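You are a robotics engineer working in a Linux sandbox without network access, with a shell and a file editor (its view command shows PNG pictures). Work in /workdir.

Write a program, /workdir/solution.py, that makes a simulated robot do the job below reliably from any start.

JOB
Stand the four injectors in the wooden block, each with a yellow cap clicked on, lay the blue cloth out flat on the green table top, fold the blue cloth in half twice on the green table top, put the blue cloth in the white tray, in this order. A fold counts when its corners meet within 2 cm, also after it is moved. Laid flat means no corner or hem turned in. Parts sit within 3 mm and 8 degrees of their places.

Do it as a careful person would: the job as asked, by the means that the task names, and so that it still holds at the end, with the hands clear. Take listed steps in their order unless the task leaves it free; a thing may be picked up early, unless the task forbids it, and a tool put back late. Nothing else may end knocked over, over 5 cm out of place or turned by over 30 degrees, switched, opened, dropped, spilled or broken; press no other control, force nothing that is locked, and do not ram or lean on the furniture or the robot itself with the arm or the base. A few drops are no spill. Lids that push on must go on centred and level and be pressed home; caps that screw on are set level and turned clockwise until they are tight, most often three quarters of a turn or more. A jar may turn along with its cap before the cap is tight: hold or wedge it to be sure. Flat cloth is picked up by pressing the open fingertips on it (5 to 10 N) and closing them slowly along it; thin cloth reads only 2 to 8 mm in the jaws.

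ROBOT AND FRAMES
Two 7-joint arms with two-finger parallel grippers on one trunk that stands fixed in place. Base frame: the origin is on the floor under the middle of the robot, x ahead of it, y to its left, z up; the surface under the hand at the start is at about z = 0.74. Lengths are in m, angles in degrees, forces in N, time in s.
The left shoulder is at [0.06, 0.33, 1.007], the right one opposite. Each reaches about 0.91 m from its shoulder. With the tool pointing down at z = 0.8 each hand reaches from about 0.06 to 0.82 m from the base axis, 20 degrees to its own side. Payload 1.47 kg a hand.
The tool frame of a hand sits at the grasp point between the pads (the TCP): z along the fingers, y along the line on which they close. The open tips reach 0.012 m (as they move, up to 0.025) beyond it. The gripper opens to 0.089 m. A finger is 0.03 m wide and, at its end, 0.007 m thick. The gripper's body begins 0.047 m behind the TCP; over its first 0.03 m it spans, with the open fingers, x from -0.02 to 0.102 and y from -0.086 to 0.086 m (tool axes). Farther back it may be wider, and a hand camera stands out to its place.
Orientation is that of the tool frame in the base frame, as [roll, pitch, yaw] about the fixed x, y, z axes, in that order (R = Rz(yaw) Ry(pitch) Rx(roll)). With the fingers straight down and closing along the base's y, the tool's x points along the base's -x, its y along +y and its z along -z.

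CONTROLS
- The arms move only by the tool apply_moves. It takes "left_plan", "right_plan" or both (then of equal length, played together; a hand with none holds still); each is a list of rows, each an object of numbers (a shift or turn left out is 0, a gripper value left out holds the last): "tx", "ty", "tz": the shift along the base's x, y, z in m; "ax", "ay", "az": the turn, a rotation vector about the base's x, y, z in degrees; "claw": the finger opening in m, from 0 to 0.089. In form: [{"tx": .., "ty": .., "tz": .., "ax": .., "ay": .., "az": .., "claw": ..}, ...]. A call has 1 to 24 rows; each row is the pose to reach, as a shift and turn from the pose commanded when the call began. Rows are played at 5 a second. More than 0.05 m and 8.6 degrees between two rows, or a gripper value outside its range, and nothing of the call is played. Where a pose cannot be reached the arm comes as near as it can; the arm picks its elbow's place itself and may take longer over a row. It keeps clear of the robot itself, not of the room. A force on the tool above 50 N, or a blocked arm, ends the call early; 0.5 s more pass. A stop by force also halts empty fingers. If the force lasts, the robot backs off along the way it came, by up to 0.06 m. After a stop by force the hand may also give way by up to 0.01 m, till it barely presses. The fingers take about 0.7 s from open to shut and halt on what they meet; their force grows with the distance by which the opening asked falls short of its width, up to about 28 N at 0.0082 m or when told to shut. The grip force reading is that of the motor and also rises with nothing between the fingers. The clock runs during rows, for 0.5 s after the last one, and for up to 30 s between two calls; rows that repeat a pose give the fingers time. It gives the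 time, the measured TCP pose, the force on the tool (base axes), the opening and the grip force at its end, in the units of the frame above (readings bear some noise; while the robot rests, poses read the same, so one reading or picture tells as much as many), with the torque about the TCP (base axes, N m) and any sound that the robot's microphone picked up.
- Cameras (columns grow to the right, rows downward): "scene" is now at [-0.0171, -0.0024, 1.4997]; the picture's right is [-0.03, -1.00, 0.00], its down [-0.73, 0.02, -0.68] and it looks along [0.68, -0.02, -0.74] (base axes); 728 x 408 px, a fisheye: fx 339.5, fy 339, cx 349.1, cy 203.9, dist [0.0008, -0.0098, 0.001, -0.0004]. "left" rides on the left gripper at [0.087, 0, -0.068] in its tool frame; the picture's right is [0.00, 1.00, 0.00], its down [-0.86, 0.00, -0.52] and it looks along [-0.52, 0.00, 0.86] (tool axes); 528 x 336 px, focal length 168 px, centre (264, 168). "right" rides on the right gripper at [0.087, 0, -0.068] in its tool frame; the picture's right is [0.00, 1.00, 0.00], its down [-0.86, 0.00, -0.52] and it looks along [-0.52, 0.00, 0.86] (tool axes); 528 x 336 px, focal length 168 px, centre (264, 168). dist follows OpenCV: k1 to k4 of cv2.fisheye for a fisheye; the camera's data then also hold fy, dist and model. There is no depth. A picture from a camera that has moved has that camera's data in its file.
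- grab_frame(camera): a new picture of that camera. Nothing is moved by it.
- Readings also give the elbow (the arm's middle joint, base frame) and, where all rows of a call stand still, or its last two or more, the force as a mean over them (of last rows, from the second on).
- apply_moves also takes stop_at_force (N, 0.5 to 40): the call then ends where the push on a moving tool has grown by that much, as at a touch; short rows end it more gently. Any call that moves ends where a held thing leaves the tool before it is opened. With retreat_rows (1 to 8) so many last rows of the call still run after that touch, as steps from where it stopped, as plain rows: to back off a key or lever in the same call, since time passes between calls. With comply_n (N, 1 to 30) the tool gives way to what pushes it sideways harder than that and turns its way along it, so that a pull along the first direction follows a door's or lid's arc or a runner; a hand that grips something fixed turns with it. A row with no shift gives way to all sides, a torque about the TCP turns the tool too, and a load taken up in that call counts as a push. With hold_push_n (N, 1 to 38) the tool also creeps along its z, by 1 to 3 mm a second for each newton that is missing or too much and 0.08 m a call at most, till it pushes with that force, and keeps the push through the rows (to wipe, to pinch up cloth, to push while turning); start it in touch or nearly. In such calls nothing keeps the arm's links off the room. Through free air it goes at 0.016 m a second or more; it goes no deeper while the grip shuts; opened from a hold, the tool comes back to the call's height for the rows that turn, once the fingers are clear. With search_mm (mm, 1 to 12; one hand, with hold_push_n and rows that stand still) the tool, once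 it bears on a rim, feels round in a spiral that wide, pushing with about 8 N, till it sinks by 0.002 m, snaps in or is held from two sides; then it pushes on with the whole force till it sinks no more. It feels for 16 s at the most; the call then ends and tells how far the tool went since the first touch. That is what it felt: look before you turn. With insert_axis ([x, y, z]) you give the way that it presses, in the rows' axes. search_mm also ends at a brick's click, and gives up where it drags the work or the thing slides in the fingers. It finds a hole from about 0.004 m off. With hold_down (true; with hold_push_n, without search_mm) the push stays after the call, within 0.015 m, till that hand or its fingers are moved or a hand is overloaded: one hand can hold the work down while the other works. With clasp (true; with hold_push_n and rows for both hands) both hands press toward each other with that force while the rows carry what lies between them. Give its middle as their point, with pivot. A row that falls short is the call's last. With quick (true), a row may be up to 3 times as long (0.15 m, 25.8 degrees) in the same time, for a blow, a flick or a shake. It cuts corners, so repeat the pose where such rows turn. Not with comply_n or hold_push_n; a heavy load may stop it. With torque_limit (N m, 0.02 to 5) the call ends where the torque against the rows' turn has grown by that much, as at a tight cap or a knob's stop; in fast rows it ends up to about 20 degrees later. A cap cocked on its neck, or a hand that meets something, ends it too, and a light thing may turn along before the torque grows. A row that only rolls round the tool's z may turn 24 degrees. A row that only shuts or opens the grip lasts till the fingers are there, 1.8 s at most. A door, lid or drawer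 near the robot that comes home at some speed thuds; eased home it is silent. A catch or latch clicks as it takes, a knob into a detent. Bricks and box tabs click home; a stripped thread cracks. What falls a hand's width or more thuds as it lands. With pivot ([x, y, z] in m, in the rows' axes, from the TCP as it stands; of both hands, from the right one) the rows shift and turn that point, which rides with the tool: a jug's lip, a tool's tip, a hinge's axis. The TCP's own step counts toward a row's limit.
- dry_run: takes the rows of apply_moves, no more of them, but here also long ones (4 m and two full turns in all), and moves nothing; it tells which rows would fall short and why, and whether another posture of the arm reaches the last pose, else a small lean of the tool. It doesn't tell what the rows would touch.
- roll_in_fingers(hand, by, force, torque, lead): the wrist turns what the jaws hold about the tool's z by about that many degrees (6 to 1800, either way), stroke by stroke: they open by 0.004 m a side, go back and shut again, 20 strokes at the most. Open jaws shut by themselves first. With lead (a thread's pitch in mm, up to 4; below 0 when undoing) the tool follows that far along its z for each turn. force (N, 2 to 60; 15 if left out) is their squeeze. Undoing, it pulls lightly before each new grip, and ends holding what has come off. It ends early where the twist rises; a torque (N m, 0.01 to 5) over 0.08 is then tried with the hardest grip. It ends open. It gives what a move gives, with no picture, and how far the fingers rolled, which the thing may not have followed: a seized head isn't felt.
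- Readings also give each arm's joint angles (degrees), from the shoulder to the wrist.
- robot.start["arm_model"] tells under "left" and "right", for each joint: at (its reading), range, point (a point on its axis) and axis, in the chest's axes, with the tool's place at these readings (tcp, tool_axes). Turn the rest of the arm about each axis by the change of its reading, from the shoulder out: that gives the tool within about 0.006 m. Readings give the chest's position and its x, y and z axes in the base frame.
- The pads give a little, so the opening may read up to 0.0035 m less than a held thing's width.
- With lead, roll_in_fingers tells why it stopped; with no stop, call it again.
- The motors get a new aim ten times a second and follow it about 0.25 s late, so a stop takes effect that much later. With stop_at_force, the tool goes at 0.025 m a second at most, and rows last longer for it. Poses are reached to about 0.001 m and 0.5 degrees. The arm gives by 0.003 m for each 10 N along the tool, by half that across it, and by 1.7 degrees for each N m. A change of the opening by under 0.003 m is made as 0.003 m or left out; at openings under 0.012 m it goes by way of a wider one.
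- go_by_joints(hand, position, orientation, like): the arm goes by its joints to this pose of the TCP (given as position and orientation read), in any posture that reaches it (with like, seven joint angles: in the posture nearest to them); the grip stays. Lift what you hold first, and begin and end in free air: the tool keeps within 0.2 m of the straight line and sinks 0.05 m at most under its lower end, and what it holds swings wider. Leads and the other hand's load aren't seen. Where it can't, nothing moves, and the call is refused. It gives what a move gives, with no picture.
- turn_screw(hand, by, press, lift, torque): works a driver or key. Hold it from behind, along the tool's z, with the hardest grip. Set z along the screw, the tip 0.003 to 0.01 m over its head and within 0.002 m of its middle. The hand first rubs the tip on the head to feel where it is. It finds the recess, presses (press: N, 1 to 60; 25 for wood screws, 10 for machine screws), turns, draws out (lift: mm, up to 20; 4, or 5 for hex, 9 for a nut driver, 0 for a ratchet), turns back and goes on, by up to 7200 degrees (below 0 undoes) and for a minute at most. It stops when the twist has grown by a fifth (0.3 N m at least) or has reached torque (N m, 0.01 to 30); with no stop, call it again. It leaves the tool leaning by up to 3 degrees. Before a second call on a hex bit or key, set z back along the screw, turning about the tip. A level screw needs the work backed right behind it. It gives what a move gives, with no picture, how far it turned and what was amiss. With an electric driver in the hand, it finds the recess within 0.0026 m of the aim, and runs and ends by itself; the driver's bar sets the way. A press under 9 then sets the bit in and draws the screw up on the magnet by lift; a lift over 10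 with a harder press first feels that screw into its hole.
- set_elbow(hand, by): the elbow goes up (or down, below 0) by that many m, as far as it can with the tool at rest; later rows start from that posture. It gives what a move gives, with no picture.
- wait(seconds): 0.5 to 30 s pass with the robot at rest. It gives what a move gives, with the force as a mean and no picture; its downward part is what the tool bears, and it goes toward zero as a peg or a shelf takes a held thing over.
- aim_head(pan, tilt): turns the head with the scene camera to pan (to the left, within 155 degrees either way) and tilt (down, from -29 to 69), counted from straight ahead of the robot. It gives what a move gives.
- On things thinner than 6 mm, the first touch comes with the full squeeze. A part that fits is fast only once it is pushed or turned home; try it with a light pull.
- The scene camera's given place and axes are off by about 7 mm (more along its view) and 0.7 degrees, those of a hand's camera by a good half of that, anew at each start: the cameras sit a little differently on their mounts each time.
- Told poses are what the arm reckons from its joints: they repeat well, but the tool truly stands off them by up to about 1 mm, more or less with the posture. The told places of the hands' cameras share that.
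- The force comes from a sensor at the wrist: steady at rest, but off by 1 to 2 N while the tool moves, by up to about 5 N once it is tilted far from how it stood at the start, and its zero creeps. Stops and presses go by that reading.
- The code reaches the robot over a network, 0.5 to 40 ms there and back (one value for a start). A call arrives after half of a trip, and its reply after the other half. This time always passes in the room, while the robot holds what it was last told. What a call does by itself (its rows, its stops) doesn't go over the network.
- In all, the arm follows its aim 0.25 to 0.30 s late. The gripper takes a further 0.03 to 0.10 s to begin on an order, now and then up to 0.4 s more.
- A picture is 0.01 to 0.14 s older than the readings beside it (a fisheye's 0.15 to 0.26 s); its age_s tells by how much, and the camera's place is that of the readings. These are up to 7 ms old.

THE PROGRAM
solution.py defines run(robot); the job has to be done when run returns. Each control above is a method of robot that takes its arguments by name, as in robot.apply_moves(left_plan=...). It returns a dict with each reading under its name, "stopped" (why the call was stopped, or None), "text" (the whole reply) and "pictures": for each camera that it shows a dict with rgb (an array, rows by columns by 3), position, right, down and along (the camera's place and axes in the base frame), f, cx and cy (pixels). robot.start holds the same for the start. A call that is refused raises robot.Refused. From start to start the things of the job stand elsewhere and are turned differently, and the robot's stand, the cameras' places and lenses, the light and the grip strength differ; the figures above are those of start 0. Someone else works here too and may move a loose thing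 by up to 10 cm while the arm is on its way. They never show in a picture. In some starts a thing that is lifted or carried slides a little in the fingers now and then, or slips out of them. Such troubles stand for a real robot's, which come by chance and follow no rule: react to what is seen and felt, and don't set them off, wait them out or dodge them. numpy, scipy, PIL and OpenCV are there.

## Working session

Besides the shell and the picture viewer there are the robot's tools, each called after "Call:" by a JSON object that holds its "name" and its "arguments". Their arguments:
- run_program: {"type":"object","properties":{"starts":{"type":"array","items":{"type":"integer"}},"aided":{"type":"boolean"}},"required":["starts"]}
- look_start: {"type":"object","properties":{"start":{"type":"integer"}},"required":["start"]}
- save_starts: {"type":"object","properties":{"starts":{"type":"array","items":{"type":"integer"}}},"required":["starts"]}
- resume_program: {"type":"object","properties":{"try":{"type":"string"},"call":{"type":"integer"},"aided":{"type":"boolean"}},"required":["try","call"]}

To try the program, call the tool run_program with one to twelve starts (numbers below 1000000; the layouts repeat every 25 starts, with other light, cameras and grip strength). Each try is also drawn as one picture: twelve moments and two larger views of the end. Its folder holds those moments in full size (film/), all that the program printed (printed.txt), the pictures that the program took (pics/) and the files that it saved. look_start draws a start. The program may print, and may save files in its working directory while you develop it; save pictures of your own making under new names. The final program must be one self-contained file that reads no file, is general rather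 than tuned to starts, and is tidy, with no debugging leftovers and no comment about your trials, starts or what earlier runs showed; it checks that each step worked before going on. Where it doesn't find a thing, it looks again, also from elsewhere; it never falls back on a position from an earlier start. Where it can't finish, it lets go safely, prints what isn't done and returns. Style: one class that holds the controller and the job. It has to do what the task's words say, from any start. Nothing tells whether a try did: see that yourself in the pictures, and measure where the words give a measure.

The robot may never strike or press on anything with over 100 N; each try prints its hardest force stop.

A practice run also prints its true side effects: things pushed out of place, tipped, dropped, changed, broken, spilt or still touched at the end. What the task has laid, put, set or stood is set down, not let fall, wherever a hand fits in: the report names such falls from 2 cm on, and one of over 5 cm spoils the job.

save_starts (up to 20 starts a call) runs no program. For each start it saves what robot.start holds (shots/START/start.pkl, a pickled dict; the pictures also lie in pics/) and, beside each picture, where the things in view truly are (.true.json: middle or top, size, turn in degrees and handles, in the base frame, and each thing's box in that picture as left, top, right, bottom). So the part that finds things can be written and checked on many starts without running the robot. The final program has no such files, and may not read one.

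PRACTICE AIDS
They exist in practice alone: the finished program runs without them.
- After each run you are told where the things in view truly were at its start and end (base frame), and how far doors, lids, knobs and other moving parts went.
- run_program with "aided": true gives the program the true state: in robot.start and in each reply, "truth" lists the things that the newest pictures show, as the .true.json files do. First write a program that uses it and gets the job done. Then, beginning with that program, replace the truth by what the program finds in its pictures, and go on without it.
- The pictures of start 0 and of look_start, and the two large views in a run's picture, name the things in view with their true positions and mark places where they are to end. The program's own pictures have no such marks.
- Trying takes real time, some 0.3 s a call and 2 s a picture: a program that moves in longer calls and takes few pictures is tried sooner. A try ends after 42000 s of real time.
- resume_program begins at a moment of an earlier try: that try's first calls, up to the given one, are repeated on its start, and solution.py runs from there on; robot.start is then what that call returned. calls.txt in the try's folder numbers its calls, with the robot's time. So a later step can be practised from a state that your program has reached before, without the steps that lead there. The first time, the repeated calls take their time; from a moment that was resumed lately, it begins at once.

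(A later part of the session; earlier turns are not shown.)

```bash
cd /workdir; cat dev/15_folding.py
```

```text
    # ------------------------------------------------------------------ folding the cloth

    def first_fold(self, cloth):
        """Lift the cloth by the middles of two sides and draw it down doubled, with the crease ahead."""
        end = self.spot + [0.015, 0, 0]
        left, right = (edge_of(cloth, 1) + edge_of(cloth, -1)) / 2
        along = unit(right - left)
        self.facing, headings = dict.fromkeys(HANDS, 0), dict.fromkeys(HANDS, -90)
        if self.pinch({"left": (left + along * 0.018, bearing(along)), "right": (right - along * 0.018, bearing(along))}):
            half = apart(*map(self.tips, HANDS)) / 2
            self.lift(HANDS, UP * 0.08)
            brink = -inside_by(self.scene.edges, end)
            path = [(brink - 0.03, 0.19), (brink - 0.03, 0.1), (-0.1, 0.065), (-0.04, 0.025), (0, 0.011)]
            if self.carry({hand: [end + [x, SIDE[hand] * half, z] for x, z in path] for hand in HANDS}, headings, 0.025, -22):
                self.let_go(*HANDS, opening=0.022)
        self.release()

    def measure_strip(self, spot, across):
        """Look at the doubled cloth from close above a spot; give its middle and its length along the line through that spot."""
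        view, line = self.view("left"), np.linspace(0.07, 0.19, 240)[:, None] * across
        starts = at(spot, self.scene.table + 0.003) + np.linspace(-0.02, 0.02, 9)[:, None, None] * np.cross(across, UP)
        left, right = (0.07 + 0.12 * (sample(view.maps["cloth"], project(view, starts + line * side)) > 0.5).mean() for side in (1, -1))
        return spot + across * (left - right) / 2, left + right

    def straddle(self, spot, across, opening, above=0.0):
        """Bring the left fingertips to both sides of a spot, just above the cloth or higher; tell whether they got there."""
        place, axes = self.pinch_pose("left", spot + across * 0.0007, bearing(across) - 90, opening, [0])[1]
        return self.move("left", place + UP * above, axes, claw=opening, step=0.012)

    def gather(self, spot, across, opening, goal, ahead=0.0):
        """Push up a ridge at a spot or ahead of it, lift it a little if the fingers shut, and go back up above the spot."""
        station = spot + np.cross(across, UP) * ahead
        if self.straddle(station, across, opening, 0.06) and self.straddle(station, across, opening):
            self.slide_fingers(["left"], 9, goal)
            if goal:
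                self.straddle(station, across, goal + 0.006, 0.006)
            else:
                self.shift("left", UP * 0.036, step=0.01)
                self.grip("left", 0.03)
                self.straddle(station, across, 0.05, 0.076)
        self.straddle(spot, across, OPEN, 0.064)

    def take_middle(self, cloth, within):
        """Gather the middle of the doubled cloth into a loop taller than the pads, and keep hold if both halves hang evenly.

        A low ridge is made first and pinched sharp at its far end, so that even a limp cloth rises evenly.
        """
        near, far = edge_of(cloth, -1), edge_of(cloth, 1)
        spot, across = 0.57 * near.mean(axis=0) + 0.43 * far.mean(axis=0), unit(near[0] - near[1] + far[0] - far[1])
        place, axes = self.pinch_pose("left", spot, bearing(across) - 90, OPEN, [0])[1]
        if not self.travel("left", (place + UP * 0.06, axes), OPEN):
            return False
        spot, length = self.measure_strip(spot, across)
        for ridge in (0.04, 0.028), (0.054, 0.0, 0.07), None, None:
            if ridge or length > 0.302:
                self.gather(spot, across, *(ridge or (min(length - 0.242, OPEN), 0.038)))
                spot, length = self.measure_strip(spot, across)
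        opening = min(length - 0.205, OPEN)
        if opening < 0.06 or not self.straddle(spot, across, opening):
            return False
        self.slide_fingers(["left"], 9)
        self.shift("left", UP * 0.04, step=0.01)
        middle, rest = self.measure_strip(self.tips("left"), across)
        if DEBUG: print('  #%d loop' % self.n, 0, 'op %.1f w %.1f asym %.1f rest %.0f' % (opening * 1000, self.width("left") * 1000, 2000 * (middle - self.tips("left")) @ across, rest * 1000))
        if 0.003 < self.width("left") < 0.0095 and max(2 * apart(middle, self.tips("left")), abs(rest - 0.203) / 2) < within:
            return True
        self.shift("left", -UP * 0.035, step=0.01)
        self.slide_fingers(["left"], 9, opening)
        self.straddle(spot, across, OPEN, 0.006)
        self.straddle(spot, across, OPEN, 0.08)
        return False

    def smooth_strip(self, ends):
        """Pull the doubled cloth flat again, so that the ends of its crease come to these places."""
        self.release()
        cloth, across = self.see_cloth(), unit(ends[0] - ends[1])
        self.drag({hand: (corner + inward_from(cloth, corner) * 0.031, end - np.cross(across, UP) * 0.022 - across * SIDE[hand] * 0.013)
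                   for hand, corner, end in zip(HANDS, edge_of(cloth, 1), ends)})
        self.release()

    def lay_aslant(self):
        """Draw the cloth that hangs from the left hand down aslant over the table's edge, which combs out its corners."""
        start = self.spot - [inside_by(self.scene.edges, self.spot) + 0.012, 0, 0]
        shape = (0, 0.145, 0), (0, 0.109, 0), (0.068, 0.083, 22), (0.106, 0.058, 36), (0.144, 0.022, 45), (0.174, 0.01, 45), (0.25, 0.009, 45)
        paths = [[self.leaning("left", start + [0, side, z] + heading(45) * ahead, attitude(-45, 0, -roll), TIP, 40) for ahead, z, roll in shape]
                 for side in (-0.14, -0.16, -0.12, -0.18, -0.1, -0.2)]
        self.follow({"left": min(paths, key=lambda path: max(self.awkwardness("left", [path[0], path[-1]], 0.0), 1.5))}, step=0.022)

    def second_fold(self, cloth):
        """Lift the doubled cloth by its middle and lay it down doubled again; an uneven grip is smoothed out and made anew."""
        ends = edge_of(cloth, 1)
        for within in (0.0046, 0.0046, 0.005, 0.0056, 0.0065, 0.008, 0.012):
            if DEBUG: print('  mis1 %.4f' % misfold(cloth, (CLOTH / 2, CLOTH)))
            if misfold(cloth, (CLOTH / 2, CLOTH)) > 0.02:
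                break
            self.park("right")
            if self.take_middle(cloth, within):
                self.lift(["left"], UP * 0.11)
                if self.has_cloth("left"):
                    self.lay_aslant()
                break
            self.smooth_strip(ends)
            cloth = self.see_cloth()
        self.release()

    def even_corners(self, cloth, short):
        """Handling draws the top layer back: pin the lower layers at their rim with one fingertip, and push it there with the other."""
        outward, options = crease_of(cloth)[1], []
        ahead, opening = np.cross(outward, UP), max(0.035, short + 0.008)
        for inset, margin in product((0.017, 0.027, 0.037), (0.006, 0.012, 0.018)):
            start = loose_corner(cloth) + ahead * inset + outward * 0.05
            spot = start + outward * (margin + opening / 2 - extent(cloth, start, -outward))
            cost, pose = self.pinch_pose("left", spot, bearing(ahead), opening)
            options.append((cost + 50 * inset + 100 * margin, cost, pose))
        _, cost, (place, axes) = min(options, key=lambda option: option[0])
        rolled = spin(ahead * np.radians(6)) @ axes
        above = place + TIP * (axes - rolled)[:, 2] + UP * 0.012
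        if cost < 4 and self.come_down({"left": (above, rolled)}, opening):
            for rise in (0.0, 0.045):
                self.bear_down(["left"], 6)
                self.slide_fingers(["left"], 6, opening - 0.013, -outward)
                self.move("left", at(self.position("left"), above[2]), step=0.01)
                self.move("left", above + UP * rise, claw=opening, step=0.01)

    def corners_meet(self, cloth, slack, handled=False):
        """Look closely at the folded cloth's corners, even them where the top layer may fall short, and tell whether they meet."""
        for attempt in range(4):
            if not is_folded(cloth, 0.04):
                return False
            inward = bearing(crease_of(cloth)[1]) - 45
            middle = loose_corner(cloth) + heading(inward) * 0.04
            view = self.watch("left", middle + UP * 0.15, middle + lattice((-0.06, 0.06), (-0.06, 0.06), [0]), attitude(inward, -15))
            notch, short, aside = corner_gaps(view, cloth)
            if DEBUG: print('  #%d close' % self.n, 'n%.0f s%.0f a%.0f wr%.2f fl%d' % (notch * 1000, short * 1000, aside * 1000, roughness(cloth), is_flush(cloth, slack)))
            if attempt == 3 or short < 0.012 and (attempt or not handled):
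                return max(notch, np.hypot(short, aside)) < 0.0135 + slack and is_flush(cloth, slack) and roughness(cloth) < 0.33 + 20 * slack
            self.even_corners(cloth, short)
            cloth = self.see_cloth("left", cloth.middle)
            if DEBUG: print('  mis2 %.4f' % misfold(cloth, (CLOTH / 2, CLOTH / 2)))

    def fold_twice(self, cloth, slack):
        """Fold the flat cloth and measure it after each fold; tell whether it came out well."""
        self.first_fold(cloth)
        self.second_fold(self.see_cloth())
        cloth = self.see_cloth()
        if DEBUG: print('  mis2 %.4f' % misfold(cloth, (CLOTH / 2, CLOTH / 2)))
        self.park("right")
        return is_folded(cloth, 0.015 + slack) and self.corners_meet(cloth, slack)

    # ------------------------------------------------------------------ the tray

    def see_tray(self):
        """Look at the tray and at the cloth anew with the left hand's camera."""
        tray = self.scene.boxes["tray"]
        targets = tray.top + lattice((-0.14, 0, 0.14), (-0.14, 0, 0.14), [0])
        views = [self.watch("left", tray.top + [-0.15, side, 0.3], targets, attitude(0, -30)) for side in (0.05, -0.1)]
        self.follow_box(views, "tray", 0.12)
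        cloth = find_cloth(views, self.scene)
        return self.scene.boxes["tray"], self.see_cloth("left", cloth and cloth.middle)

    def way_into_tray(self):
        """The points that lead over the tray's right rim, none farther out than need be, and the pitch that reaches the last."""
        tray = self.scene.boxes["tray"]
        points = [at(tray.top, self.scene.table) + tray.turn @ [-0.021, y, z] for y, z in ((-0.19, 0.04), (-0.13, 0.05), (-0.03, 0.05), (0.02, 0.016))]
        shoulder = self.chest + self.models["left"].point[0]
        reach = max(apart(points[-1], shoulder), 0.72)
        points = [point - heading(self.azimuth("left", point)) * max(apart(point, shoulder) - reach, 0) for point in points]
        for pitch in range(0, -40, -3):
            axes = attitude(tray.yaw, pitch)
            if within_reach(self.posture("left", points[-1] - TIP * axes[:, 2], axes), 45):
                break
        return points, pitch

    def draw_in(self, crease, outward):
        """Pinch up all layers beside the crease, draw the cloth over the tray's rim and spread it out inside."""
        tray, opening, (points, pitch) = self.scene.boxes["tray"], 0.068, self.way_into_tray()
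        spot = crease + outward * (0.004 - opening / 2) + np.cross(UP, outward) * 0.011
        if self.pinch({"left": (spot, bearing(outward) - 90, range(pitch, -45, -6))}, opening, tries=1, widths=(0.0035, 0.02), still=-outward):
            axes = spin(UP * np.radians(tray.yaw + 90 - bearing(outward))) @ self.axes("left")
            ahead = [point for point in points[:-1] if (point - spot) @ tray.turn[:, 1] > 0.03] + points[-1:]
            self.follow({"left": [self.position("left") + outward * 0.025 + UP * 0.005,
                                  *(self.leaning("left", point, axes, TIP, 30) for point in ahead)]}, step=0.018)
            if self.has_cloth("left") and apart(self.tips("left"), points[-1]) < 0.02:
                self.slide_fingers(["left"], 6, opening + 0.006, -tray.turn[:, 1])
            self.let_go("left", opening=max(self.width("left"), 0.03))

    def put_in_tray(self, slack):
        """Bring the folded cloth into the tray, taking it anew where it slips; tell whether it lies there folded."""
        for _ in range(8):
            tray, cloth = self.see_tray()
            crease, outward = crease_of(cloth)
            spare = (tray.half - np.abs((cloth.outline - tray.top) @ tray.turn))[:, :2].min(axis=1)
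            over = (tray.half - np.abs((crease - tray.top) @ tray.turn))[:2].min()
            if DEBUG: print('  tray spare %.3f %.3f over %.3f mis %.4f' % (spare.min(), spare.max(), over, misfold(cloth, (CLOTH / 2, CLOTH / 2))), tray.top, tray.yaw)
            if not is_folded(cloth, 0.045):
                return False
            if spare.min() > 0.002:
                return self.corners_meet(cloth, slack + 0.001, handled=True)
            if -0.025 < over < 0.075 and spare.min() < -0.015:
                start, (first, *_, last) = crease - outward * 0.125, self.way_into_tray()[0]
                self.drag({"left": (start, start + unit(at(first - last, 0)) * (0.05 + over))})
            else:
                self.draw_in(crease, outward)
        return False

    def put_away_cloth(self):
        """Spread, fold and put away the cloth, beginning anew where a fold comes out askew."""
        self.scene.heaps = []
        self.park("left")
        self.choose_spot()
        for attempt, slack in enumerate((0.0015, 0.002, 0.003, 0.004)):
            self.steps_done = 1
            cloth = self.spread_cloth(folded=attempt > 0)
            self.steps_done = 2
            if self.fold_twice(cloth, slack):
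                self.steps_done = 3
                if self.put_in_tray(slack):
                    return
            self.park("left")
        raise Trouble("the blue cloth does not stay folded with its corners together")

    # ------------------------------------------------------------------ the job

    def withdraw(self):
        """Set down what a hand still holds, put back what was slid aside, and take both hands clear."""
        for hand in HANDS:
            if 0.0008 < self.width(hand) < 0.027:
                self.move(hand, at(self.position(hand), self.scene.table + 0.03), step=0.005, stop_at_force=4)
                self.let_go(hand, opening=0.036)
        self.slide_back()
        self.part_arms()

    def do(self):
        try:
            self.set_up()
            self.stand_injectors()
            self.put_away_cloth()
            print("Done: " + "; ".join(STEPS) + ".")
        except Exception as trouble:
            if DEBUG: import traceback; print(traceback.format_exc())
            print(f"Stopped, as {trouble}. Not done: " + "; ".join(STEPS[self.steps_done:]) + ".")
        self.withdraw()


def run(robot):
    Job(robot).do()
```

```bash
cd /workdir; ls runs | tail -3; grep -n -B6 -A3 'STOP' runs/157_start311/printed.txt | cut -c1-220 | head -80
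```

```text
157_start311
157_start312
157_start314
```

```bash
cd /workdir; cat dev/14_cloth.py
```

```text
    # ------------------------------------------------------------------ handling the cloth

    def choose_spot(self):
        """The roomiest place near the table's front edge for the cloth to lie flat."""
        scene, board = self.scene, self.scene.boxes["board"]
        grid = level_grid(at(board.top + [0.1, -0.4, 0], scene.table + 0.008), (0.3, 0.4), 0.005)
        views = [self.watch("right", at(board.top + [0.08, side, 0], scene.table + 0.36), grid[20:-20:20, 20:-20:20].reshape(-1, 3), attitude(0, -15))
                 for side in (-0.55, -0.4)]
        taken = ndimage.binary_dilation(evidence(views, "gaudy", grid)[0] > 0.45) & (inside_by(scene.edges, grid) > 0.02)
        taken |= np.min([box_distance(box, grid) for box in scene.boxes.values()], axis=0) < 0.003
        room = ndimage.distance_transform_cdt(~taken, metric="chessboard") * 0.005 - CLOTH / 2
        brink = np.abs(inside_by(scene.edges, grid) - CLOTH / 2 - 0.022)
        score = np.minimum(room, 0.04) - 2 * brink - 0.05 * np.abs(grid[..., 1] - board.top[1] + 0.35)
        self.taken = grid[taken]
        self.spot = at(grid[np.unravel_index(np.argmax(score), score.shape)], scene.table)
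        if DEBUG: print('spot', self.spot - board.top, room.flat[np.argmax(score)])

    def see_cloth(self, hand="right", near=None):
        """Look at the cloth from above, and from other places if it is not all in view."""
        near, cloth = self.spot if near is None else near, None
        for shift in ((0, 0), (0, -0.25), (0.15, 0), (0, 0.15)):
            middle = at(near + at(shift, 0) if cloth is None else cloth.middle, self.scene.table)
            targets = middle + lattice((-0.17, 0, 0.17), (-0.22, 0, 0.22), [0])
            back = min(0.7 - middle[0], 0)
            views = [self.watch(hand, middle + [back, side, 0.37], targets, attitude(0, -15)) for side in (0.06, -0.06)]
            cloth = find_cloth(views, self.scene)
            if cloth is not None and cloth.whole and apart(cloth.middle, middle) < 0.2:
                break
        if cloth is None:
            raise Trouble("the blue cloth is not to be seen on the table")
        if DEBUG: cloth.views = views
        return cloth

    def awkwardness(self, hand, poses, opening):
        """The arm's worst strain at some poses, and much more where the hand lacks room there."""
        points = placed(gripper_points(opening), poses)
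        fingers = gripper_points(opening)[:, 2] > -0.02
        points[:, fingers, 2] = np.maximum(points[:, fingers, 2], self.scene.table + 0.009)
        gap = clearance(obstacles(self.scene), points).min()
        return max(0.9, *(strain(self.posture(hand, *pose)) for pose in poses)) + 500 * max(0.01 - gap, 0)

    def pinch_pose(self, hand, spot, yaw, opening, pitches=range(-32, 25, 8)):
        """How awkward it is to have both open fingertips just above the table at a spot, and the best pose for it."""
        options = []
        for pitch in pitches:
            axes = attitude(yaw, pitch)
            place = at(spot, self.scene.table + 0.009 + 0.012 * abs(axes[2, 0])) - axes[:, 2] * tip_reach(opening)
            options.append((self.awkwardness(hand, [(place, axes), (place + UP * 0.07, axes)], opening) + abs(pitch) / 40, (place, axes)))
        return min(options, key=lambda option: option[0])

    def part_arms(self):
        """Take both hands out to their sides, whichever of them is in the other's way."""
        for hand in ("right", "left", "right"):
            self.park(hand)

    def come_down(self, poses, opening):
        """Bring the hands to poses just above the cloth, from their own sides if they meet closely; tell whether they got there."""
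        if not all(within_reach(self.posture(hand, *pose), 25) for hand, pose in poses.items()):
            return False
        spare = max(0.16 - np.ptp([place[1] for place, _ in poses.values()]), 0) / 2 * (len(poses) - 1)
        middle = np.mean([place for place, _ in poses.values()], axis=0)
        above = {hand: self.leaning(hand, place + [0, SIDE[hand] * spare, 0.07] + (place - middle) * 3 * spare, axes) for hand, (place, axes) in poses.items()}
        order = sorted(poses, key=lambda hand: apart(self.position(hand), self.spot))
        for hands in (order, order[::-1]):
            if all(self.travel(hand, above[hand], opening) for hand in hands):
                self.follow({hand: [(place + UP * 0.04, axes)] * bool(spare) + [(place, axes)] for hand, (place, axes) in poses.items()}, step=0.02)
                if all(np.linalg.norm(self.position(hand) - poses[hand][0]) < 0.012 for hand in poses):
                    return True
            self.part_arms()
        return False

    def bear_down(self, hands, force):
        self.call("apply_moves", **{hand + "_plan": [{}] * 3 for hand in hands}, hold_push_n=force)

    def slide_fingers(self, hands, force, goal=0.0, still=np.zeros(3)):
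        """Press the fingertips down, and close or open them slowly along what they rest on; still points to one that keeps its place."""
        self.bear_down(hands, force)
        for _ in range(4):
            start = min(map(self.width, hands))
            step = np.copysign(0.007, goal - start)
            openings = [width for width in np.arange(start + step, goal - step / 2, step) if width > 0.0125] + [goal] * (2 if goal else 4)
            shifts = [still[:2] * (max(start, 0.008) - max(width, 0.008)) * 0.52 + [0.0002 * (-1) ** index, 0] for index, width in enumerate(openings)]
            rows = [dict(zip(("tx", "ty", "claw"), map(float, (*shift, width)))) for shift, width in zip(shifts, openings)]
            if not self.call("apply_moves", **{hand + "_plan": rows for hand in hands}, hold_push_n=force)["stopped"]:
                break

    def pinch(self, spots, opening=0.046, force=9, tries=3, widths=(0.0018, 0.0095), **options):
        """Press the open fingertips on the cloth and close them along it; spots gives each hand its place and yaw."""
        hands = list(spots)
        for wider, aside in ((0, 0), (0.007, 0.003), (0.014, -0.003))[:tries]:
            poses = {hand: self.pinch_pose(hand, spot + heading(yaw + 90) * aside, yaw, opening + wider, *pitches)
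                     for hand, (spot, yaw, *pitches) in spots.items() if hand in hands}
            if max(cost for cost, _ in poses.values()) > 4 or not self.come_down({hand: poses[hand][1] for hand in hands}, opening + wider):
                return False
            self.slide_fingers(hands, force, **options)
            self.follow({hand: [self.position(hand) + UP * 0.012] for hand in hands}, step=0.01)
            if DEBUG: print('  #%d pinch' % self.n, {hand: ((self.tips(hand) - self.spot).round(3), round(spots[hand][1]), self.width(hand)) for hand in hands})
            hands = [hand for hand in hands if not widths[0] < self.width(hand) < widths[1]]
            if not hands:
                return True
            self.let_go(*hands)
        return False

    def tips(self, hand):
        """Where the shut fingertips are."""
        return self.position(hand) + TIP * self.axes(hand)[:, 2]

    def has_cloth(self, *hands):
        return all(0.0008 < self.width(hand) < 0.02 for hand in hands)

    def pinch_tip(self, hand, tip, inward, goal, depth=0.031):
        """The spot for a ridge along the middle of a tip, with the yaw from which its heading turns best to the goal."""
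        spot, turn = tip + inward * depth, wrap(goal - bearing(inward))
        azimuth = self.azimuth(hand, spot)
        turn += azimuth - self.azimuth(hand, self.spot)
        self.facing[hand] = min((0, 180), key=lambda flip: max(abs(wrap(bearing(inward) + flip - azimuth) + part * turn) for part in (0, 1)))
        return {hand: (spot, bearing(inward) + self.facing[hand])}

    def carry(self, paths, headings, step=0.03, roll=0.0):
        """Lead the fingertips through their points, the held cloth turned to these headings as far as the wrists allow."""
        poses = {}
        for hand, path in paths.items():
            axes, azimuth = self.axes(hand), self.azimuth(hand, self.position(hand))
            yaw = azimuth + wrap(bearing(axes[:, 0] + np.cross(axes[:, 1], -UP)) - azimuth)
            yaw += wrap(headings[hand] + self.facing[hand] - yaw)
            yaws = [np.clip(yaw, *(self.azimuth(hand, point) + np.array([-155, 155]))) for point in path]
            poses[hand] = [self.leaning(hand, point, attitude(yaw, 0, roll), TIP) for point, yaw in zip(path, yaws)]
        self.follow(poses, step=step)
        return self.has_cloth(*paths)

    def lift(self, hands, by):
        self.follow({hand: [self.leaning(hand, self.tips(hand) + by, self.axes(hand), TIP)] for hand in hands}, step=0.02)

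    def let_go(self, *hands, opening=0.03):
        self.grip(hands, opening)
        backs = {hand: self.position(hand) - self.axes(hand)[:, 2] * 0.045 for hand in hands}
        self.follow({hand: [back, back + UP * 0.05] for hand, back in backs.items()}, step=0.02)

    def release(self):
        """Bring the cloth down well within the table, if a hand still has it, and let go."""
        hands = [hand for hand in HANDS if self.has_cloth(hand)]
        for hand in set(HANDS) - set(hands):
            self.park(hand)
        if hands and max(self.tips(hand)[2] for hand in hands) > self.scene.table + 0.03:
            middle = np.mean([self.tips(hand) for hand in hands], axis=0)
            ways = at(self.spot + [0.03, -0.03, 0], middle[2]) - middle, self.spot + [0.03, -0.03, 0.025] - middle
            self.follow({hand: [self.position(hand) + way for way in ways] for hand in hands}, step=0.03)
        if hands:
            self.let_go(*hands)
        if "left" in hands:
            self.park("left")

    def tighten(self, most):
        """Draw the hands apart until the cloth between them is taut; give half their distance."""
        way = unit(self.position("left") - self.position("right"))
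        self.call("wait", seconds=0.5)
        rest = (self.force("right") - self.force("left")) @ way / 2
        while True:
            half = np.linalg.norm(self.tips("left") - self.tips("right")) / 2
            pull = (self.force("right") - self.force("left")) @ way / 2 - rest
            if DEBUG: print('   taut %.4f %.2f' % (half, pull), self.width("left"), self.width("right"))
            if pull > 0.8 or half > most or not self.has_cloth(*HANDS):
                return half
            if not self.follow({hand: [self.position(hand) + way * SIDE[hand] * 0.003] for hand in HANDS}):
                return half

    def clear_until(self, start, end):
        """The farthest point on the way from start to end that leaves room for the fingers."""
        points = start + np.linspace(0, 1, 41)[:, None] * (end - start)
        room = np.minimum(np.linalg.norm(points[:, None, :2] - self.taken[:, :2], axis=2).min(axis=1) - 0.03, inside_by(self.scene.edges, points) - 0.012)
        blocked = np.flatnonzero(room < min(room[0], 0))
        return points[blocked[0] - 1] if len(blocked) else end

    def stroke_poses(self, hand, start, end, way, lean):
        """The poses with the shut fingertips just above the ends of a stroke, broadside to a direction and leaning that way."""
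        options = []
        for shorter, side, tilt in product((0, 0.02, 0.04, 0.06), (90, -90), (lean, lean - 15, lean - 30)):
            axes = spin(np.cross(UP, [max(way[0], 0), way[1], 0]) * np.radians(tilt)) @ attitude(bearing(way) + side)
            poses = [self.leaning(hand, at(spot, self.scene.table + 0.009), axes, TIP) for spot in (start - way * shorter, end)]
            twist = abs(wrap(bearing(way) + side - self.azimuth(hand, start)))
            options.append((self.awkwardness(hand, poses, 0.0) + 40 * shorter + (lean - tilt) / 40 + twist / 400, poses))
        return min(options, key=lambda option: option[0])[1]

    def sweep(self, paths, force=7):
        """Press the shut fingertips on the cloth at the first poses of their paths, and draw them along the others."""
        if not self.come_down({hand: path[0] for hand, path in paths.items()}, 0.0):
            return
        self.bear_down(paths, force)
        self.follow({hand: [(place + UP * (self.position(hand) - path[0][0]), axes) for place, axes in path[1:]] for hand, path in paths.items()},
                    step=0.015, hold_push_n=force, stop_at_force=18)
        if DEBUG: print('  #%d drag' % self.n, *[(hand[0], ((paths[hand][0][0] - self.spot)[:2] * 1000).round(), ((self.tips(hand) - self.spot) * 1000).round(), self.force(hand).round()) for hand in paths], self.state["stopped"] or '')
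        self.lift(paths, UP * 0.07)

    def drag(self, strokes):
        """Draw the cloth along in straight strokes; strokes gives each hand its start and end."""
        middle, paths = np.mean([start for start, _ in strokes.values()], axis=0), {}
        for hand, (start, end) in strokes.items():
            way, lean = (start - middle, 12) if len(strokes) > 1 else (end - start, 0)
            paths[hand] = self.stroke_poses(hand, start, self.clear_until(start, end), unit(at(way, 0)), lean)
        self.sweep(paths)

    def rim_spot(self, cloth, way):
        """A place on the table just within the cloth's rim, as far out in a direction as there is one."""
        outline = cloth.outline[inside_by(self.scene.edges, cloth.outline) > 0]
        offsets = outline - cloth.middle
        rim = outline[np.argmax(offsets @ way - 0.3 * np.abs(offsets @ np.cross(UP, way)))]
        return rim + inward_from(cloth, rim) * 0.02

    def fetch(self, cloth):
        """Drag the cloth by its rim across its spot, or lift it there from the tray or the board."""
        if min(box_distance(box, cloth.middle) for box in self.scene.boxes.values()) > 0.04:
            way = unit(at(self.spot + [0.04, 0, 0] - cloth.middle, 0))
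            self.drag({"right": (self.rim_spot(cloth, heading(bearing(way) + 20)), self.spot + [0.04, 0, 0] + way * 0.09)})
            return
        self.park("right")
        spot = min((cloth.middle, *(cloth.middle + cloth.corners) / 2), key=lambda spot: self.pinch_pose("left", spot, 0, 0.046)[0])
        self.facing["left"] = 0
        if self.pinch({"left": (spot, 0)}, widths=(0.0015, 0.02)):
            self.carry({"left": [spot + [-0.03, -0.03, 0.3], self.spot + [0.15, 0, 0.3], self.spot + [0, -0.1, 0.02]]}, {"left": 0})

    def pull_out(self, cloth, direction, other=None):
        """Draw two places of the cloth's rim, opposite ones if no other is named, toward where they belong when it lies flat."""
        ways = dict(zip(HANDS, (heading(direction), heading(direction + 180 if other is None else other))))
        self.drag({hand: (self.rim_spot(cloth, way), self.spot + way * (CLOTH / 2 - 0.012) / np.abs(way).max()) for hand, way in ways.items()})

    def take_edge(self, cloth, edge):
        """Pinch the two corners at the ends of an edge."""
        spots = {}
        for hand, tip in zip(HANDS, edge):
            spots.update(self.pinch_tip(hand, tip, inward_from(cloth, tip), -SIDE[hand] * 135))
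        return self.pinch(spots)

    def carry_edge(self, middles, half, turn=0.0):
        """Lead the middle of the edge that the hands hold through these points, turned so far from lying across."""
        return self.carry({hand: [middle + heading(turn + 90) * SIDE[hand] * half for middle in middles] for hand in HANDS},
                          {hand: turn - SIDE[hand] * 135 for hand in HANDS})

    def lay_flat(self):
        """Let the cloth hang from two corners in front of the table, and draw it on over the edge, which combs it out."""
        left, right = map(self.tips, HANDS)
        half, turn = min(apart(left, right) / 2 - 0.005, 0.118), wrap(bearing(left - right) - 90)
        middle, brink = at((left + right) / 2, self.spot[2]), self.spot - [inside_by(self.scene.edges, self.spot), 0, 0]
        self.lift(HANDS, UP * 0.04)
        for part in (0.0, 0.33, 0.67, 1.0):
            if not self.carry_edge([middle + (self.spot - middle) * part + UP * (0.15 + 0.18 * part)], half, turn * (1 - part)):
                return False
        half = self.tighten(0.15)
        path = [(-0.035, 0.33), (-0.035, 0.14), (0.04, 0.07), (0.14, 0.03), (0.25, 0.012)]
        return self.carry_edge([brink + [x, 0, z] for x, z in path] + [self.spot + [0.135, 0, 0.005]], half)

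    def shake_out(self, cloth):
        """Let the cloth hang from one corner, so that its folds fall open, and draw it on to the table again."""
        tip = min(cloth.corners, key=lambda corner: corner @ heading(15))
        if self.pinch(self.pinch_tip("right", tip, inward_from(cloth, tip), 90), 0.04, 5, widths=(0.0011, 0.0095)):
            path = [(0, -0.08, 0.2), (0, 0.08, 0.46), (0, 0.08, 0.4), (0.02, -0.05, 0.15), (0.03, -0.2, 0.02)]
            self.carry({"right": [self.spot + point for point in path]}, {"right": 90})

    def turn_cloth(self, cloth, way):
        """Turn the cloth on the table by a quarter, to the left (1) or to the right (-1)."""
        paths = {}
        for hand in HANDS:
            radius = SIDE[hand] * np.clip(extent(cloth, cloth.middle, heading(90 - 45 * way) * SIDE[hand]) - 0.04, 0.07, 0.15)
            paths[hand] = [self.leaning(hand, at(middle + heading(90 + turn) * radius, self.scene.table + 0.009),
                                        attitude(self.azimuth(hand, self.spot) + turn), TIP)
                           for middle, turn in zip(np.linspace(cloth.middle, self.spot, 7), np.linspace(-45, 45, 7) * way)]
        self.sweep(paths)

    def wipe_hem(self, cloth):
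        """Slide the cloth's near side out over the table's edge and back, which turns out a hem that lies under it."""
        starts = cloth.middle + (edge_of(cloth, -1) - cloth.middle) * [0.55, 0.7, 0]
        self.drag({hand: (start, start - [0.1, 0, 0]) for hand, start in zip(HANDS, starts)})
        self.release()
        self.pull_out(self.see_cloth(), 45, -45)

    def spread_cloth(self, folded):
        """Pull the cloth out, comb it over the table's edge, wipe out its hems and square it up, until it lies flat at its spot."""
        squares, pulls, combs, wipes, diagonal, way, combed = 0, 0, 0, 0, 0, 0, np.nan
        targets = self.spot + np.array([heading(angle) for angle in (-135, -45, 45, 135)]) * CLOTH / np.sqrt(2)
        for step in range(100):
            cloth = self.see_cloth()
            misses, edge = np.linalg.norm(cloth.corners - targets, axis=1), best_edge(cloth, combed)
            ready = edge and (pulls >= 4 or cloth.share > 0.7) and edge.cost < 2.2 + 0.1 * pulls ** 2
            if DEBUG: print('  flat %.4f' % unflatness(cloth), (misses * 1000).round(), edge and (round(edge.cost, 1), round(edge.turn)))
            if unflatness(cloth) < min(0.0055 + 0.001 * squares + 0.0005 * combs, 0.0105) and misses.max() < 0.025:
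                return cloth
            if apart(cloth.middle, self.spot) > 0.14:
                self.fetch(cloth)
            elif folded and cloth.share < 0.7 or pulls > 8:
                self.shake_out(cloth)
                folded, pulls, combed = False, 0, np.nan
            elif cloth.share > (0.8 if squares < 2 else 0.92) and misses.max() < 0.08 and squares < 4:
                diagonal = 1 - diagonal if squares else np.argmax(misses[:2] + misses[2:])
                self.pull_out(cloth, 45 + 90 * diagonal)
                squares += 1
            elif combs and not pulls and wipes < 4 and cloth.share > 0.8 and unflatness(cloth) < 0.05:
                way = way or np.sign(np.argmax(np.linalg.norm(cloth.corners - cloth.frame, axis=1)) - 1.5)
                self.turn_cloth(cloth, way)
                self.release()
                self.wipe_hem(self.see_cloth())
                squares, wipes, combed = 1, wipes + 1, combed + 90 * way
            elif ready and abs(edge.turn) > 105:
                self.turn_cloth(cloth, -np.sign(edge.turn))
                pulls, combed = pulls + 1, combed - 90 * np.sign(edge.turn)
            elif ready and self.take_edge(cloth, edge.ends):
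                self.lay_flat()
                squares, pulls, combs, wipes, way, combed = 0, 0, combs + 1, 0, 0, 0
            else:
                self.release()
                self.pull_out(cloth, (25, 160, 70, 115)[step % 4])
                pulls += 1
            self.release()
        raise Trouble("the blue cloth does not come to lie flat")
```

```bash
cd /workdir; ls runs/157_start311; grep -n -i 'stop\|force' runs/157_start311/printed.txt | cut -c1-220 | head; grep -n -i 'stop\|force' runs/157_start311/calls.txt | cut -c1-220 | head -20; cat dev/dbg.py | head -80
```

```text
c0076.png
c0090.png
c0106.png
c0125.png
c0141.png
c0168.png
c0194.png
c0208.png
c0222.png
c0242.png
c0286.png
c0302.png
c0326.png
c0347.png
c0364.png
c0382.png
c0398.png
c0414.png
c0430.png
c0446.png
c0472.png
c0488.png
c0504.png
c0520.png
c0547.png
c0563.png
c0580.png
c0596.png
c0620.png
c0639.png
calls.txt
film
film.png
log.txt
pics
printed.txt
solution.py
st106.pkl
st125.pkl
st141.pkl
st168.pkl
st194.pkl
st208.pkl
st222.pkl
st242.pkl
st286.pkl
st302.pkl
st326.pkl
st347.pkl
st364.pkl
st382.pkl
st398.pkl
st414.pkl
st430.pkl
st446.pkl
st472.pkl
st488.pkl
st504.pkl
st520.pkl
st547.pkl
st563.pkl
st580.pkl
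st596.pkl
st620.pkl
st639.pkl
st76.pkl
st90.pkl
import time, pickle, builtins, os
np.set_printoptions(precision=4,suppress=True,linewidth=200,legacy='1.25')
_log=open('log.txt','w')
def print(*a,**k): builtins.print(*a,file=_log,flush=True,**k)
START=int(os.getcwd().split('start')[-1]) if 'start' in os.getcwd() else 0
DEBUG=1; T0=time.time()
class Dbg(Job):
    truth=None; until=1e99; n=0; limit=900; dumps=0
    def call(s,name,**k):
        s.n+=1
        if s.n>s.limit or time.time()>s.until: raise RuntimeError('call limit')
        o=Job.call(s,name,**k)
        if o.get('truth'):
            s.truth=o['truth']
            for t in s.truth: s.seen[t['name'],tuple(t.get('centre',()))]=t
        if o.get('stopped') and not k.get('stop_at_force'): print('  #%d STOP'%s.n,name,o['stopped'])
        for line in o['text'].split('\n'):
            if line.strip() and line!='taken' and not line.startswith(('stopped in','left_','right_','clock','chest','head pan','left joints','right joints','truth','stops so far','hardest press')): print('  #%d TEXT'%s.n,line[:300])
        return o
    def follow(s,paths,**k):
        ok=Job.follow(s,paths,**k)
        if not ok and not s.state.get('stopped') and max(np.linalg.norm(s.position(h)-(p[-1][0] if isinstance(p[-1],tuple) else p[-1])) for h,p in paths.items())>0.012:
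            for h in paths: print('  #%d SHORT'%s.n,h,paths[h][-1][0],s.position(h),s.joints(h))
        return ok
    def true(s,n): return [t for t in (s.truth or s.robot.start.get('truth') or []) if t['name']==n]
    def survey(s):
        Job.survey(s); sc=s.scene; b=sc.boxes['board'].top
        T=[t for t in s.seen.values()] if s.truth else []
        I=lambda v:'(%s)'%','.join('%d'%round(x) for x in v)
        out=[]
        for t in sc.things:
            if t.seat[0]=='loose':
                e=''
                c=[x for x in T if t.kind in x['name'] and 'board' not in x['name']]
                if c:
                    x=min(c,key=lambda x:np.linalg.norm(t.place-x['centre'])); d=np.linalg.norm(t.place-x['centre'])
                    if 0.03>d>0.0045: e+='!err%d'%(d*1000)
                    if abs(np.degrees(np.arccos(np.clip(t.axis[2],-1,1)))-x['tilt'])>12 and d<0.03: e+='!tilt%d'%x['tilt']
                out.append(t.kind[0]+I((t.place-b)*1000)+('^' if t.axis[2]>.9 else 'v' if t.axis[2]<-.9 else '%d'%bearing(t.axis))+e)
        print('#%d S%d blk%s%.0fm%.0f'%(s.n,len(sc.views),I((sc.boxes['block'].top-b)[:2]*1000),sc.boxes['block'].yaw,100*getattr(sc.boxes['block'],'match',0)),''.join(t.kind[0]+t.seat[0][0]+str(t.seat[1]) for t in sc.things if t.seat[0]!='loose'),*out)
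        if s.dumps<getattr(s,'maxdumps',0) or len(sc.things)!=8 and s.dumps<3:
            s.dumps+=1; pickle.dump(dict(pics=[v.picture for v in sc.views],mount=s.mounts['left'],gain=s.gains['left'],truth=T,boxes=sc.boxes,edges=sc.edges,area=sc.area,heaps=sc.heaps,things=sc.things),open('survey%d.pkl'%s.n,'wb'))
        s.seen={}; s.save()
    def save(s):
        sc=Record(**{k:v for k,v in vars(s.scene).items() if k!='views'})
        pickle.dump(dict({k:v for k,v in vars(s).items() if k not in ('robot','state','scene','seen','truth','n','limit','cloth')},scene=sc),open('st%d.pkl'%s.n,'wb'))
    def load(s,f): vars(s).update(pickle.load(open('/workdir/runs/'+f+'.pkl','rb'))); s.until=1e99
    def take(s,p):
        A=lambda m:'(%d,%d,%d)'%tuple(Rotation.from_matrix(m@DOWN).as_euler('ZYX',degrees=True).round()); I=lambda v:'(%s)'%','.join('%d'%round(x*1000) for x in v); b=s.scene.boxes['board'].top
        print('  #%d TAKE'%s.n,p.thing.kind[0]+I(p.thing.place-b),'c%.1f'%p.cost,A(p.axes),'->',A(p.axes_there),I(p.goal.place-b),'E'*p.hold.endwise,I([p.hold.along,p.hold.local[0],p.hold.opening]))
        return Job.take(s,p)
    def put_away_cloth(s):
        print('#%d INJ DONE %.0fs cpu %.0f real %.0f'%(s.n,s.state['clock'],time.process_time(),time.time()-T0)); Job.put_away_cloth(s)
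    seen={}
    def pic(s,c): return s.call('grab_frame',camera=c)['pictures'][c]
    def see_cloth(s,*a,**k):
        c=Job.see_cloth(s,*a,**k); t=s.true('blue cloth'); I=lambda v:'(%s)'%','.join('%d'%round(x*1000) for x in v)
        print('#%d %.0fs CLOTH %.3f'%(s.n,s.state['clock'],c.share),*([t[0]['lies_open'],t[0]['top_z'],'S%.0f'%(1000*spread(np.array(t[0]['own_corners'])))]+[I(k-s.spot) for k in t[0]['own_corners']] if t else []))
        g=level_grid(s.spot,(0.25,0.3),0.002); im=from_above(c.views[-1],g)[0].clip(0,255).astype(np.uint8).copy(); P=lambda p:tuple(int(x) for x in ((np.array(p)-g[0,0])[1::-1]/0.002).round())
        for k,a in sharp_tips(c): cv2.circle(im,P(k),2,(255,255,0) if a<120 else (0,0,0),1)
        for k in (t[0]['own_corners'] if t else []): cv2.circle(im,P(k),1,(255,0,0),-1)
        cv2.imwrite('c%04d.png'%s.n,im[::-1,::-1,::-1]); s.outline=c.outline; s.save()
        return c
    def cl(s,tag='',cam='scene'):
        s.pic(cam)
        for c in s.true('blue cloth'):
            print('#%d %.0f %s'%(s.n,s.state['clock'],tag),*['(%s)'%','.join('%d'%round(x*1000) for x in k-s.spot) for k in c['own_corners']],'w',s.width('left'),s.width('right'))
            return np.array(c['own_corners'])
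def spread(k): return max(np.linalg.norm(a-b) for a in k for b in k)
def polar(j,tag,out,hand='right'):
    j.pic(hand); K=np.array(j.true('blue cloth')[0]['own_corners']); R=K-K.mean(0)
    print('#%d %s S%.0f lat'%(j.n,tag,spread(K)*1000),*(R@np.cross(UP,out)*1000).round().astype(int),'rad',*(R@out*1000).round().astype(int),'z',*((K[:,2]-.74)*1000).round().astype(int),'at',*((K.mean(0)-j.spot)[:2]*1000).round().astype(int)); return K
def closeup(j,tip,out,hand='right',name=None):
    v=j.watch(hand,at(tip,tip[2]+0.12),tip+lattice((-.04,.04),(-.04,.04),[0]),attitude(bearing(-out),-15))
    g=tip+(level_grid(np.zeros(3),0.06,0.0005))@spin([0,0,np.radians(bearing(-out))]).T-out*0.02
    im=from_above(v,g)[0]; cv2.imwrite('k%04d.png'%j.n,np.clip(im*(130/np.percentile(im,70)),0,255).astype(np.uint8)[::-1,::-1,::-1])
```

```bash
cd /workdir; grep -n 'DEBUG' dev/[01]*.py | grep -v '^\S*\s*if DEBUG:' ; grep -n 'self\.n\b' dev/[01]*.py | grep -v DEBUG; cat dev/00_head.py; cat dev/06_cloth.py
```

```text
dev/04_finding.py:332:        if DEBUG > 1: print('   try', kind, thing.place, thing.axis, 'mis %.2f' % thing.misfit, thing.sound, index, row, column)
dev/11_looking.py:161:        if DEBUG and (not found.sound or np.linalg.norm(found.place - thing.place) > 0.003 or found.axis @ thing.axis < 0.99): print('  refit', thing.kind, found.place - thing.place, found.axis, 'mis %.2f sure %.2f' % (found.misfit, found.sure), found.sound)
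dev/12_handling.py:70:            if DEBUG and (found.misfit > 0.35 or apart(found.place, thing.place) > 0.005): print('  hover', found.place - thing.place, 'mis %.2f' % found.misfit, found.sound)
dev/12_handling.py:86:            if DEBUG and slide[:2].any(): print('  slide out', slide)
"""Stand four capped injectors in the block, then spread, fold and put away the blue cloth."""
from functools import lru_cache
from itertools import combinations, permutations, product
from types import SimpleNamespace as Record

import cv2
import numpy as np
from scipy import ndimage
from scipy.optimize import least_squares, minimize
from scipy.spatial.transform import Rotation

STEPS = ("stand the injectors in the block with their caps clicked on", "lay the blue cloth out flat",
         "fold it in half twice", "put it in the white tray")
HANDS = ("left", "right")
OTHER = {"left": "right", "right": "left"}
SIDE = {"left": 1.0, "right": -1.0}
UP = np.array([0.0, 0.0, 1.0])
DOWN = np.diag([1.0, -1.0, -1.0])
OPEN = 0.089
TIP = 0.025
CLOTH = 0.31
ROOMY, TIGHT = 0.0028, 0.001
CAMERA_AT = np.array([0.087, 0.0, -0.068])
CAMERA_AXES = np.array([[0.0, 1.0, 0.0], [-0.8557, 0.0, -0.5175], [-0.5175, 0.0, 0.8557]]).T
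TABLE_COLOUR = np.array([86, 110, 90], np.float32)


class Trouble(Exception):
    """A step could not be done."""


# ---------------------------------------------------------------------- geometry

def unit(v):
    v = np.asarray(v, float)
    return v / max(np.linalg.norm(v), 1e-12)


def apart(a, b):
    """The level distance between two places."""
    return float(np.hypot(a[0] - b[0], a[1] - b[1]))


def heading(degrees):
    return np.array([np.cos(np.radians(degrees)), np.sin(np.radians(degrees)), 0.0])


def bearing(v):
    return float(np.degrees(np.arctan2(v[1], v[0])))


def wrap(degrees, period=360.0):
    return (degrees + period / 2) % period - period / 2


def at(xy, z):
    return np.array([xy[0], xy[1], z], float)


def spin(vector):
    """The rotation matrix of a rotation vector in radians."""
    return cv2.Rodrigues(np.asarray(vector, float))[0]


def attitude(yaw, pitch=0.0, roll=0.0):
    """Tool axes, counted from fingers down and camera ahead; a pitch below 0 points the fingers ahead."""
    return Rotation.from_euler("ZYX", [yaw, pitch, roll], degrees=True).as_matrix() @ DOWN


def tip_reach(opening):
    """How far the fingertips stand beyond the TCP at this opening."""
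    return -0.030 + np.sqrt(0.055 ** 2 - (opening / 2 - 0.009) ** 2)


def arm_chain(model, joints):
    """The tool's place and axes in the chest's frame, the Jacobian and the joints' places, at these joint angles."""
    turn, shift, points, axes = np.eye(3), np.zeros(3), [], []
    for point, axis, change in zip(model.point, model.axis, np.radians(joints - model.at)):
        points.append(turn @ point + shift)
        axes.append(turn @ axis)
        turn = turn @ spin(axis * change)
        shift = points[-1] - turn @ point
    place = turn @ model.tcp + shift
    return place, turn @ model.tool_axes.T, np.hstack([np.cross(axes, place - points), axes]).T, points


def strain(joints):
    """0 for a posture at ease, 1 and more near a joint's end, full stretch or the straight wrist."""
    if joints is None:
        return np.inf
    return max(0.0, (-joints[1] - 30) / 35, (joints[3] - 130) / 30, (75 - joints[3]) / 35,
               (abs(joints[4]) - 60) / 60, (50 - joints[5]) / 30, (joints[5] - 125) / 30,
               (abs(joints[6]) - 125) / 40)


def within_reach(joints, elbow=58):
    return joints is not None and elbow < joints[3] < 164


# ---------------------------------------------------------------------- the cloth's outline

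def find_cloth(views, scene):
    """The patch of the table that all views show blue: its points, outline and share of the whole cloth."""
    step = 0.002
    grid = level_grid(at(scene.boxes["board"].top + [0.15, -0.38, 0], scene.table + 0.003), (0.4, 0.56), step)
    shown, count = np.ones(grid.shape[:2]), np.zeros(grid.shape[:2])
    for view in views:
        pixels = project(view, grid)
        seen = sample(view.free, pixels) > 0.99
        shown, count = np.where(seen, np.minimum(shown, sample(view.maps["cloth"], pixels)), shown), count + seen
    mask = (shown > 0.5) & (count > 0) & (inside_by(scene.edges, grid) > -0.015) & (box_distance(scene.boxes["basket"], grid) > 0.03)
    labels, _ = ndimage.label(ndimage.binary_opening(mask))
    sizes = np.bincount(labels.ravel())[1:]
    if not len(sizes) or sizes.max() * step ** 2 < 0.04 * CLOTH ** 2:
        return None
    mask = ndimage.binary_fill_holes(labels == 1 + np.argmax(sizes))
    columns, rows = max(cv2.findContours(mask.astype(np.uint8), cv2.RETR_EXTERNAL, cv2.CHAIN_APPROX_NONE)[0], key=len)[:, 0].T
    cloth = Record(points=grid[mask], outline=grid[rows, columns], share=mask.sum() * (step / CLOTH) ** 2,
                   whole=count[ndimage.binary_dilation(mask, iterations=2)].min() > 0)
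    cloth.middle = cloth.points.mean(axis=0)
    colours = max((from_above(view, grid) for view in views[::-1]), key=lambda sight: sight[1][mask].sum())[0]
    cloth.shades = ndimage.median_filter(colours[..., 2], 3)[mask]
    box = cv2.boxPoints(cv2.minAreaRect(cloth.outline[:, :2].astype(np.float32)))
    cloth.frame = np.array(sorted((at(corner, grid[0, 0, 2]) for corner in box), key=lambda corner: bearing(corner - cloth.middle)))
    sides = [unit(b - a) for a, b in zip(cloth.frame, np.roll(cloth.frame, -1, axis=0))]
    cloth.corners = np.array([cloth.outline[np.argmax(cloth.outline @ (before - after))] for before, after in zip(np.roll(sides, 1, axis=0), sides)])
    return cloth


def inward_from(cloth, tip, reach=0.06):
    """The direction from a tip of the outline into the cloth."""
    return unit(cloth.points[np.linalg.norm(cloth.points - tip, axis=1) < reach].mean(axis=0) - tip)


def edge_of(cloth, way):
    """The two far (1) or near (-1) corners, the left one first."""
    corners = cloth.corners[np.argsort(-way * cloth.corners[:, 0])[:2]]
    return corners[np.argsort(-corners[:, 1])]


def crease_of(cloth):
    """The middle of the folded cloth's far left side, and the direction in which that side faces."""
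    outward, middle = heading(wrap(bearing(cloth.frame[1] - cloth.frame[0]) - 65, 90) + 65), cloth.frame.mean(axis=0)
    return middle + outward * extent(cloth, middle, outward), outward


def loose_corner(cloth):
    """The corner of the folded cloth where its own four corners meet."""
    return max(cloth.corners, key=lambda corner: corner @ heading(bearing(crease_of(cloth)[1]) + 135))


def extent(cloth, start, way):
    """How far the cloth reaches from a place in a direction."""
    offsets = cloth.outline - start
    return (offsets @ way)[np.abs(offsets @ np.cross(UP, way)) < 0.02].max(initial=0)


def sharp_tips(cloth):
    """The tips of the outline, clockwise, each with the angle that the cloth fills around it."""
    outline = cloth.outline[::2]
    distances = np.linalg.norm(outline[:, None, :2] - cloth.points[::3, :2], axis=2)
    area = 3 * cloth.share * CLOTH ** 2 / len(cloth.points)
    angles = np.mean([(distances < reach).sum(axis=1) * area / (np.pi * reach ** 2) * 360 for reach in (0.025, 0.05)], axis=0)
    near = np.linalg.norm(outline[:, None] - outline, axis=2) < 0.03
    tips = [(outline[index], angles[index]) for index in range(len(outline))
            if angles[index] < 145 and index == np.argmin(np.where(near[index], angles, 360))]
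    return sorted(tips, key=lambda tip: -bearing(tip[0] - cloth.middle))


def whole_edges(cloth):
    """Pairs of tips that may be the ends of one side, each with a cost; the left end first, as seen from the cloth."""
    edges = []
    for (left, left_angle), (right, right_angle) in permutations(sharp_tips(cloth), 2):
        outward = np.cross(UP, unit(right - left))
        beyond = ((cloth.points - left) @ outward > 0.01).mean()
        cost = abs(apart(left, right) - CLOTH) / 0.02 + (abs(left_angle - 100) + abs(right_angle - 100)) / 20 + beyond / 0.04
        edges.append(Record(ends=(left, right), turn=bearing(outward), cost=cost))
    return edges


def best_edge(cloth, combed):
    """The likeliest whole side, or None; one that faces the robot counts less, and so does the one last combed from."""
    edges = whole_edges(cloth)
    for edge in edges:
        edge.cost += 1.0 * (abs(edge.turn) > 105) + 2.5 * (abs(wrap(edge.turn - combed)) < 45)
    return min(edges, key=lambda edge: edge.cost, default=None)


def unflatness(cloth):
    """How far the outline falls short of the whole square: at its corners, in its size, or on average along two sides."""
    sizes = np.linalg.norm(cloth.frame[:2] - cloth.frame[1:3], axis=1)
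    missing = sizes.prod() - cloth.share * CLOTH ** 2
    return max(np.linalg.norm(cloth.corners - cloth.frame, axis=1).max(), CLOTH + 0.003 - sizes.min(), missing / (2 * CLOTH))


def misfold(cloth, size):
    """How far the sides of the outline differ from those of a cloth folded to this depth and width."""
    sides = [np.linalg.norm(corners - np.roll(corners, -1, axis=0), axis=1).reshape(2, 2) for corners in (cloth.corners, cloth.frame)]
    return np.abs(np.vstack(sides) - size - 0.003).max()


def is_folded(cloth, within):
    return misfold(cloth, (CLOTH / 2, CLOTH / 2)) < within


def is_flush(cloth, slack=0.0):
    """Whether no layer of the folded cloth sticks out, and the place where its corners meet is a full corner."""
    outward = crease_of(cloth)[1]
    ahead, aside = cloth.outline @ outward, cloth.outline @ np.cross(UP, outward)
    rear = aside[ahead < ahead.min() + 0.07]
    notch = np.hypot(ahead - ahead.min(), aside - rear.max()).min()
    return max(notch - 0.008, np.ptp(ahead) - CLOTH / 2 - 0.0125, np.ptp(rear) - CLOTH / 2 - 0.015) < slack


def roughness(cloth):
    """How much the folded cloth's shade varies away from its creases, as it does over wrinkles."""
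    outward = crease_of(cloth)[1]
    ahead, aside = (cloth.points @ way - (cloth.outline @ way).min() for way in (outward, np.cross(UP, outward)))
    dark, middle, bright = np.percentile(cloth.shades[(np.abs(ahead - 0.053) < 0.031) & (np.abs(aside - 0.082) < 0.056)], [2, 50, 98])
    return (bright - dark) / middle


def widest_notch(mask):
    """The widest notch near the first corner of a mask, from tip to tip, in cells."""
    outline = max(cv2.findContours(mask.astype(np.uint8), cv2.RETR_EXTERNAL, cv2.CHAIN_APPROX_NONE)[0], key=len)[:, 0]
    tips, widths = np.sort(cv2.convexHull(outline, returnPoints=False)[:, 0]), [0.0]
    for first, last in zip(tips, np.r_[tips[1:], tips[0] + len(outline)]):
        rim = outline.take(range(first, last + 1), axis=0, mode="wrap")
        width = np.linalg.norm(rim[-1] - rim[0])
        depths = np.abs((rim - rim[0]) @ ((rim[-1] - rim[0])[::-1] * [1, -1])) / max(width, 1)
        if depths.max() > max(1.5, 0.11 * width) and np.linalg.norm(rim[np.argmax(depths)] - outline.min(axis=0)) < 45:
            widths.append(width)
    return max(widths)


def hem_depth(shades, mask):
    """How many rows inside the mask the hem of an upper layer shows as a sharp line near the first corner, or 0."""
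    top, side = np.argmax(mask[:, :75].any(axis=1)), np.argmax(mask[:75].any(axis=0))
    slopes = ndimage.gaussian_filter1d(shades, 1.2, axis=0, order=1) * ndimage.binary_erosion(mask, iterations=4, border_value=1)
    slopes -= ndimage.median_filter(slopes, (15, 1))
    depths, skews, columns = np.meshgrid(np.arange(9, 55), np.linspace(-0.5, 0.3, 21), np.arange(5, 41), indexing="ij")
    contrast = np.abs(ndimage.map_coordinates(slopes, [top + depths + skews * columns, side + columns], order=1).mean(axis=2))
    if DEBUG: print('   hem %d c%.0f r%.0f' % (depths[..., 0].flat[np.argmax(contrast)], contrast.max() * 1000, contrast.max() / np.median(contrast)))
    return depths[..., 0].flat[np.argmax(contrast)] * (contrast.max() > max(0.0105, 7.5 * np.median(contrast)))


def corner_gaps(view, cloth):
    """How far a close view shows the folded cloth's corners apart: across a notch, toward the last crease, and along it."""
    outward, steps = crease_of(cloth)[1], np.arange(-30, 85) * 0.001
    grid = loose_corner(cloth) + UP * 0.003 + steps[:, None, None] * outward + steps[:, None] * np.cross(outward, UP)
    colours, seen = from_above(view, grid)
    mask = ndimage.binary_opening(seen & (sample(view.maps["cloth"], project(view, grid)) > 0.5), iterations=2)
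    shades = np.log(colours[..., 2] + 1)
    return np.array([widest_notch(mask), hem_depth(shades, mask), hem_depth(shades.T, mask.T)]) * 0.001 if mask.any() else (np.inf, 0, 0)
```

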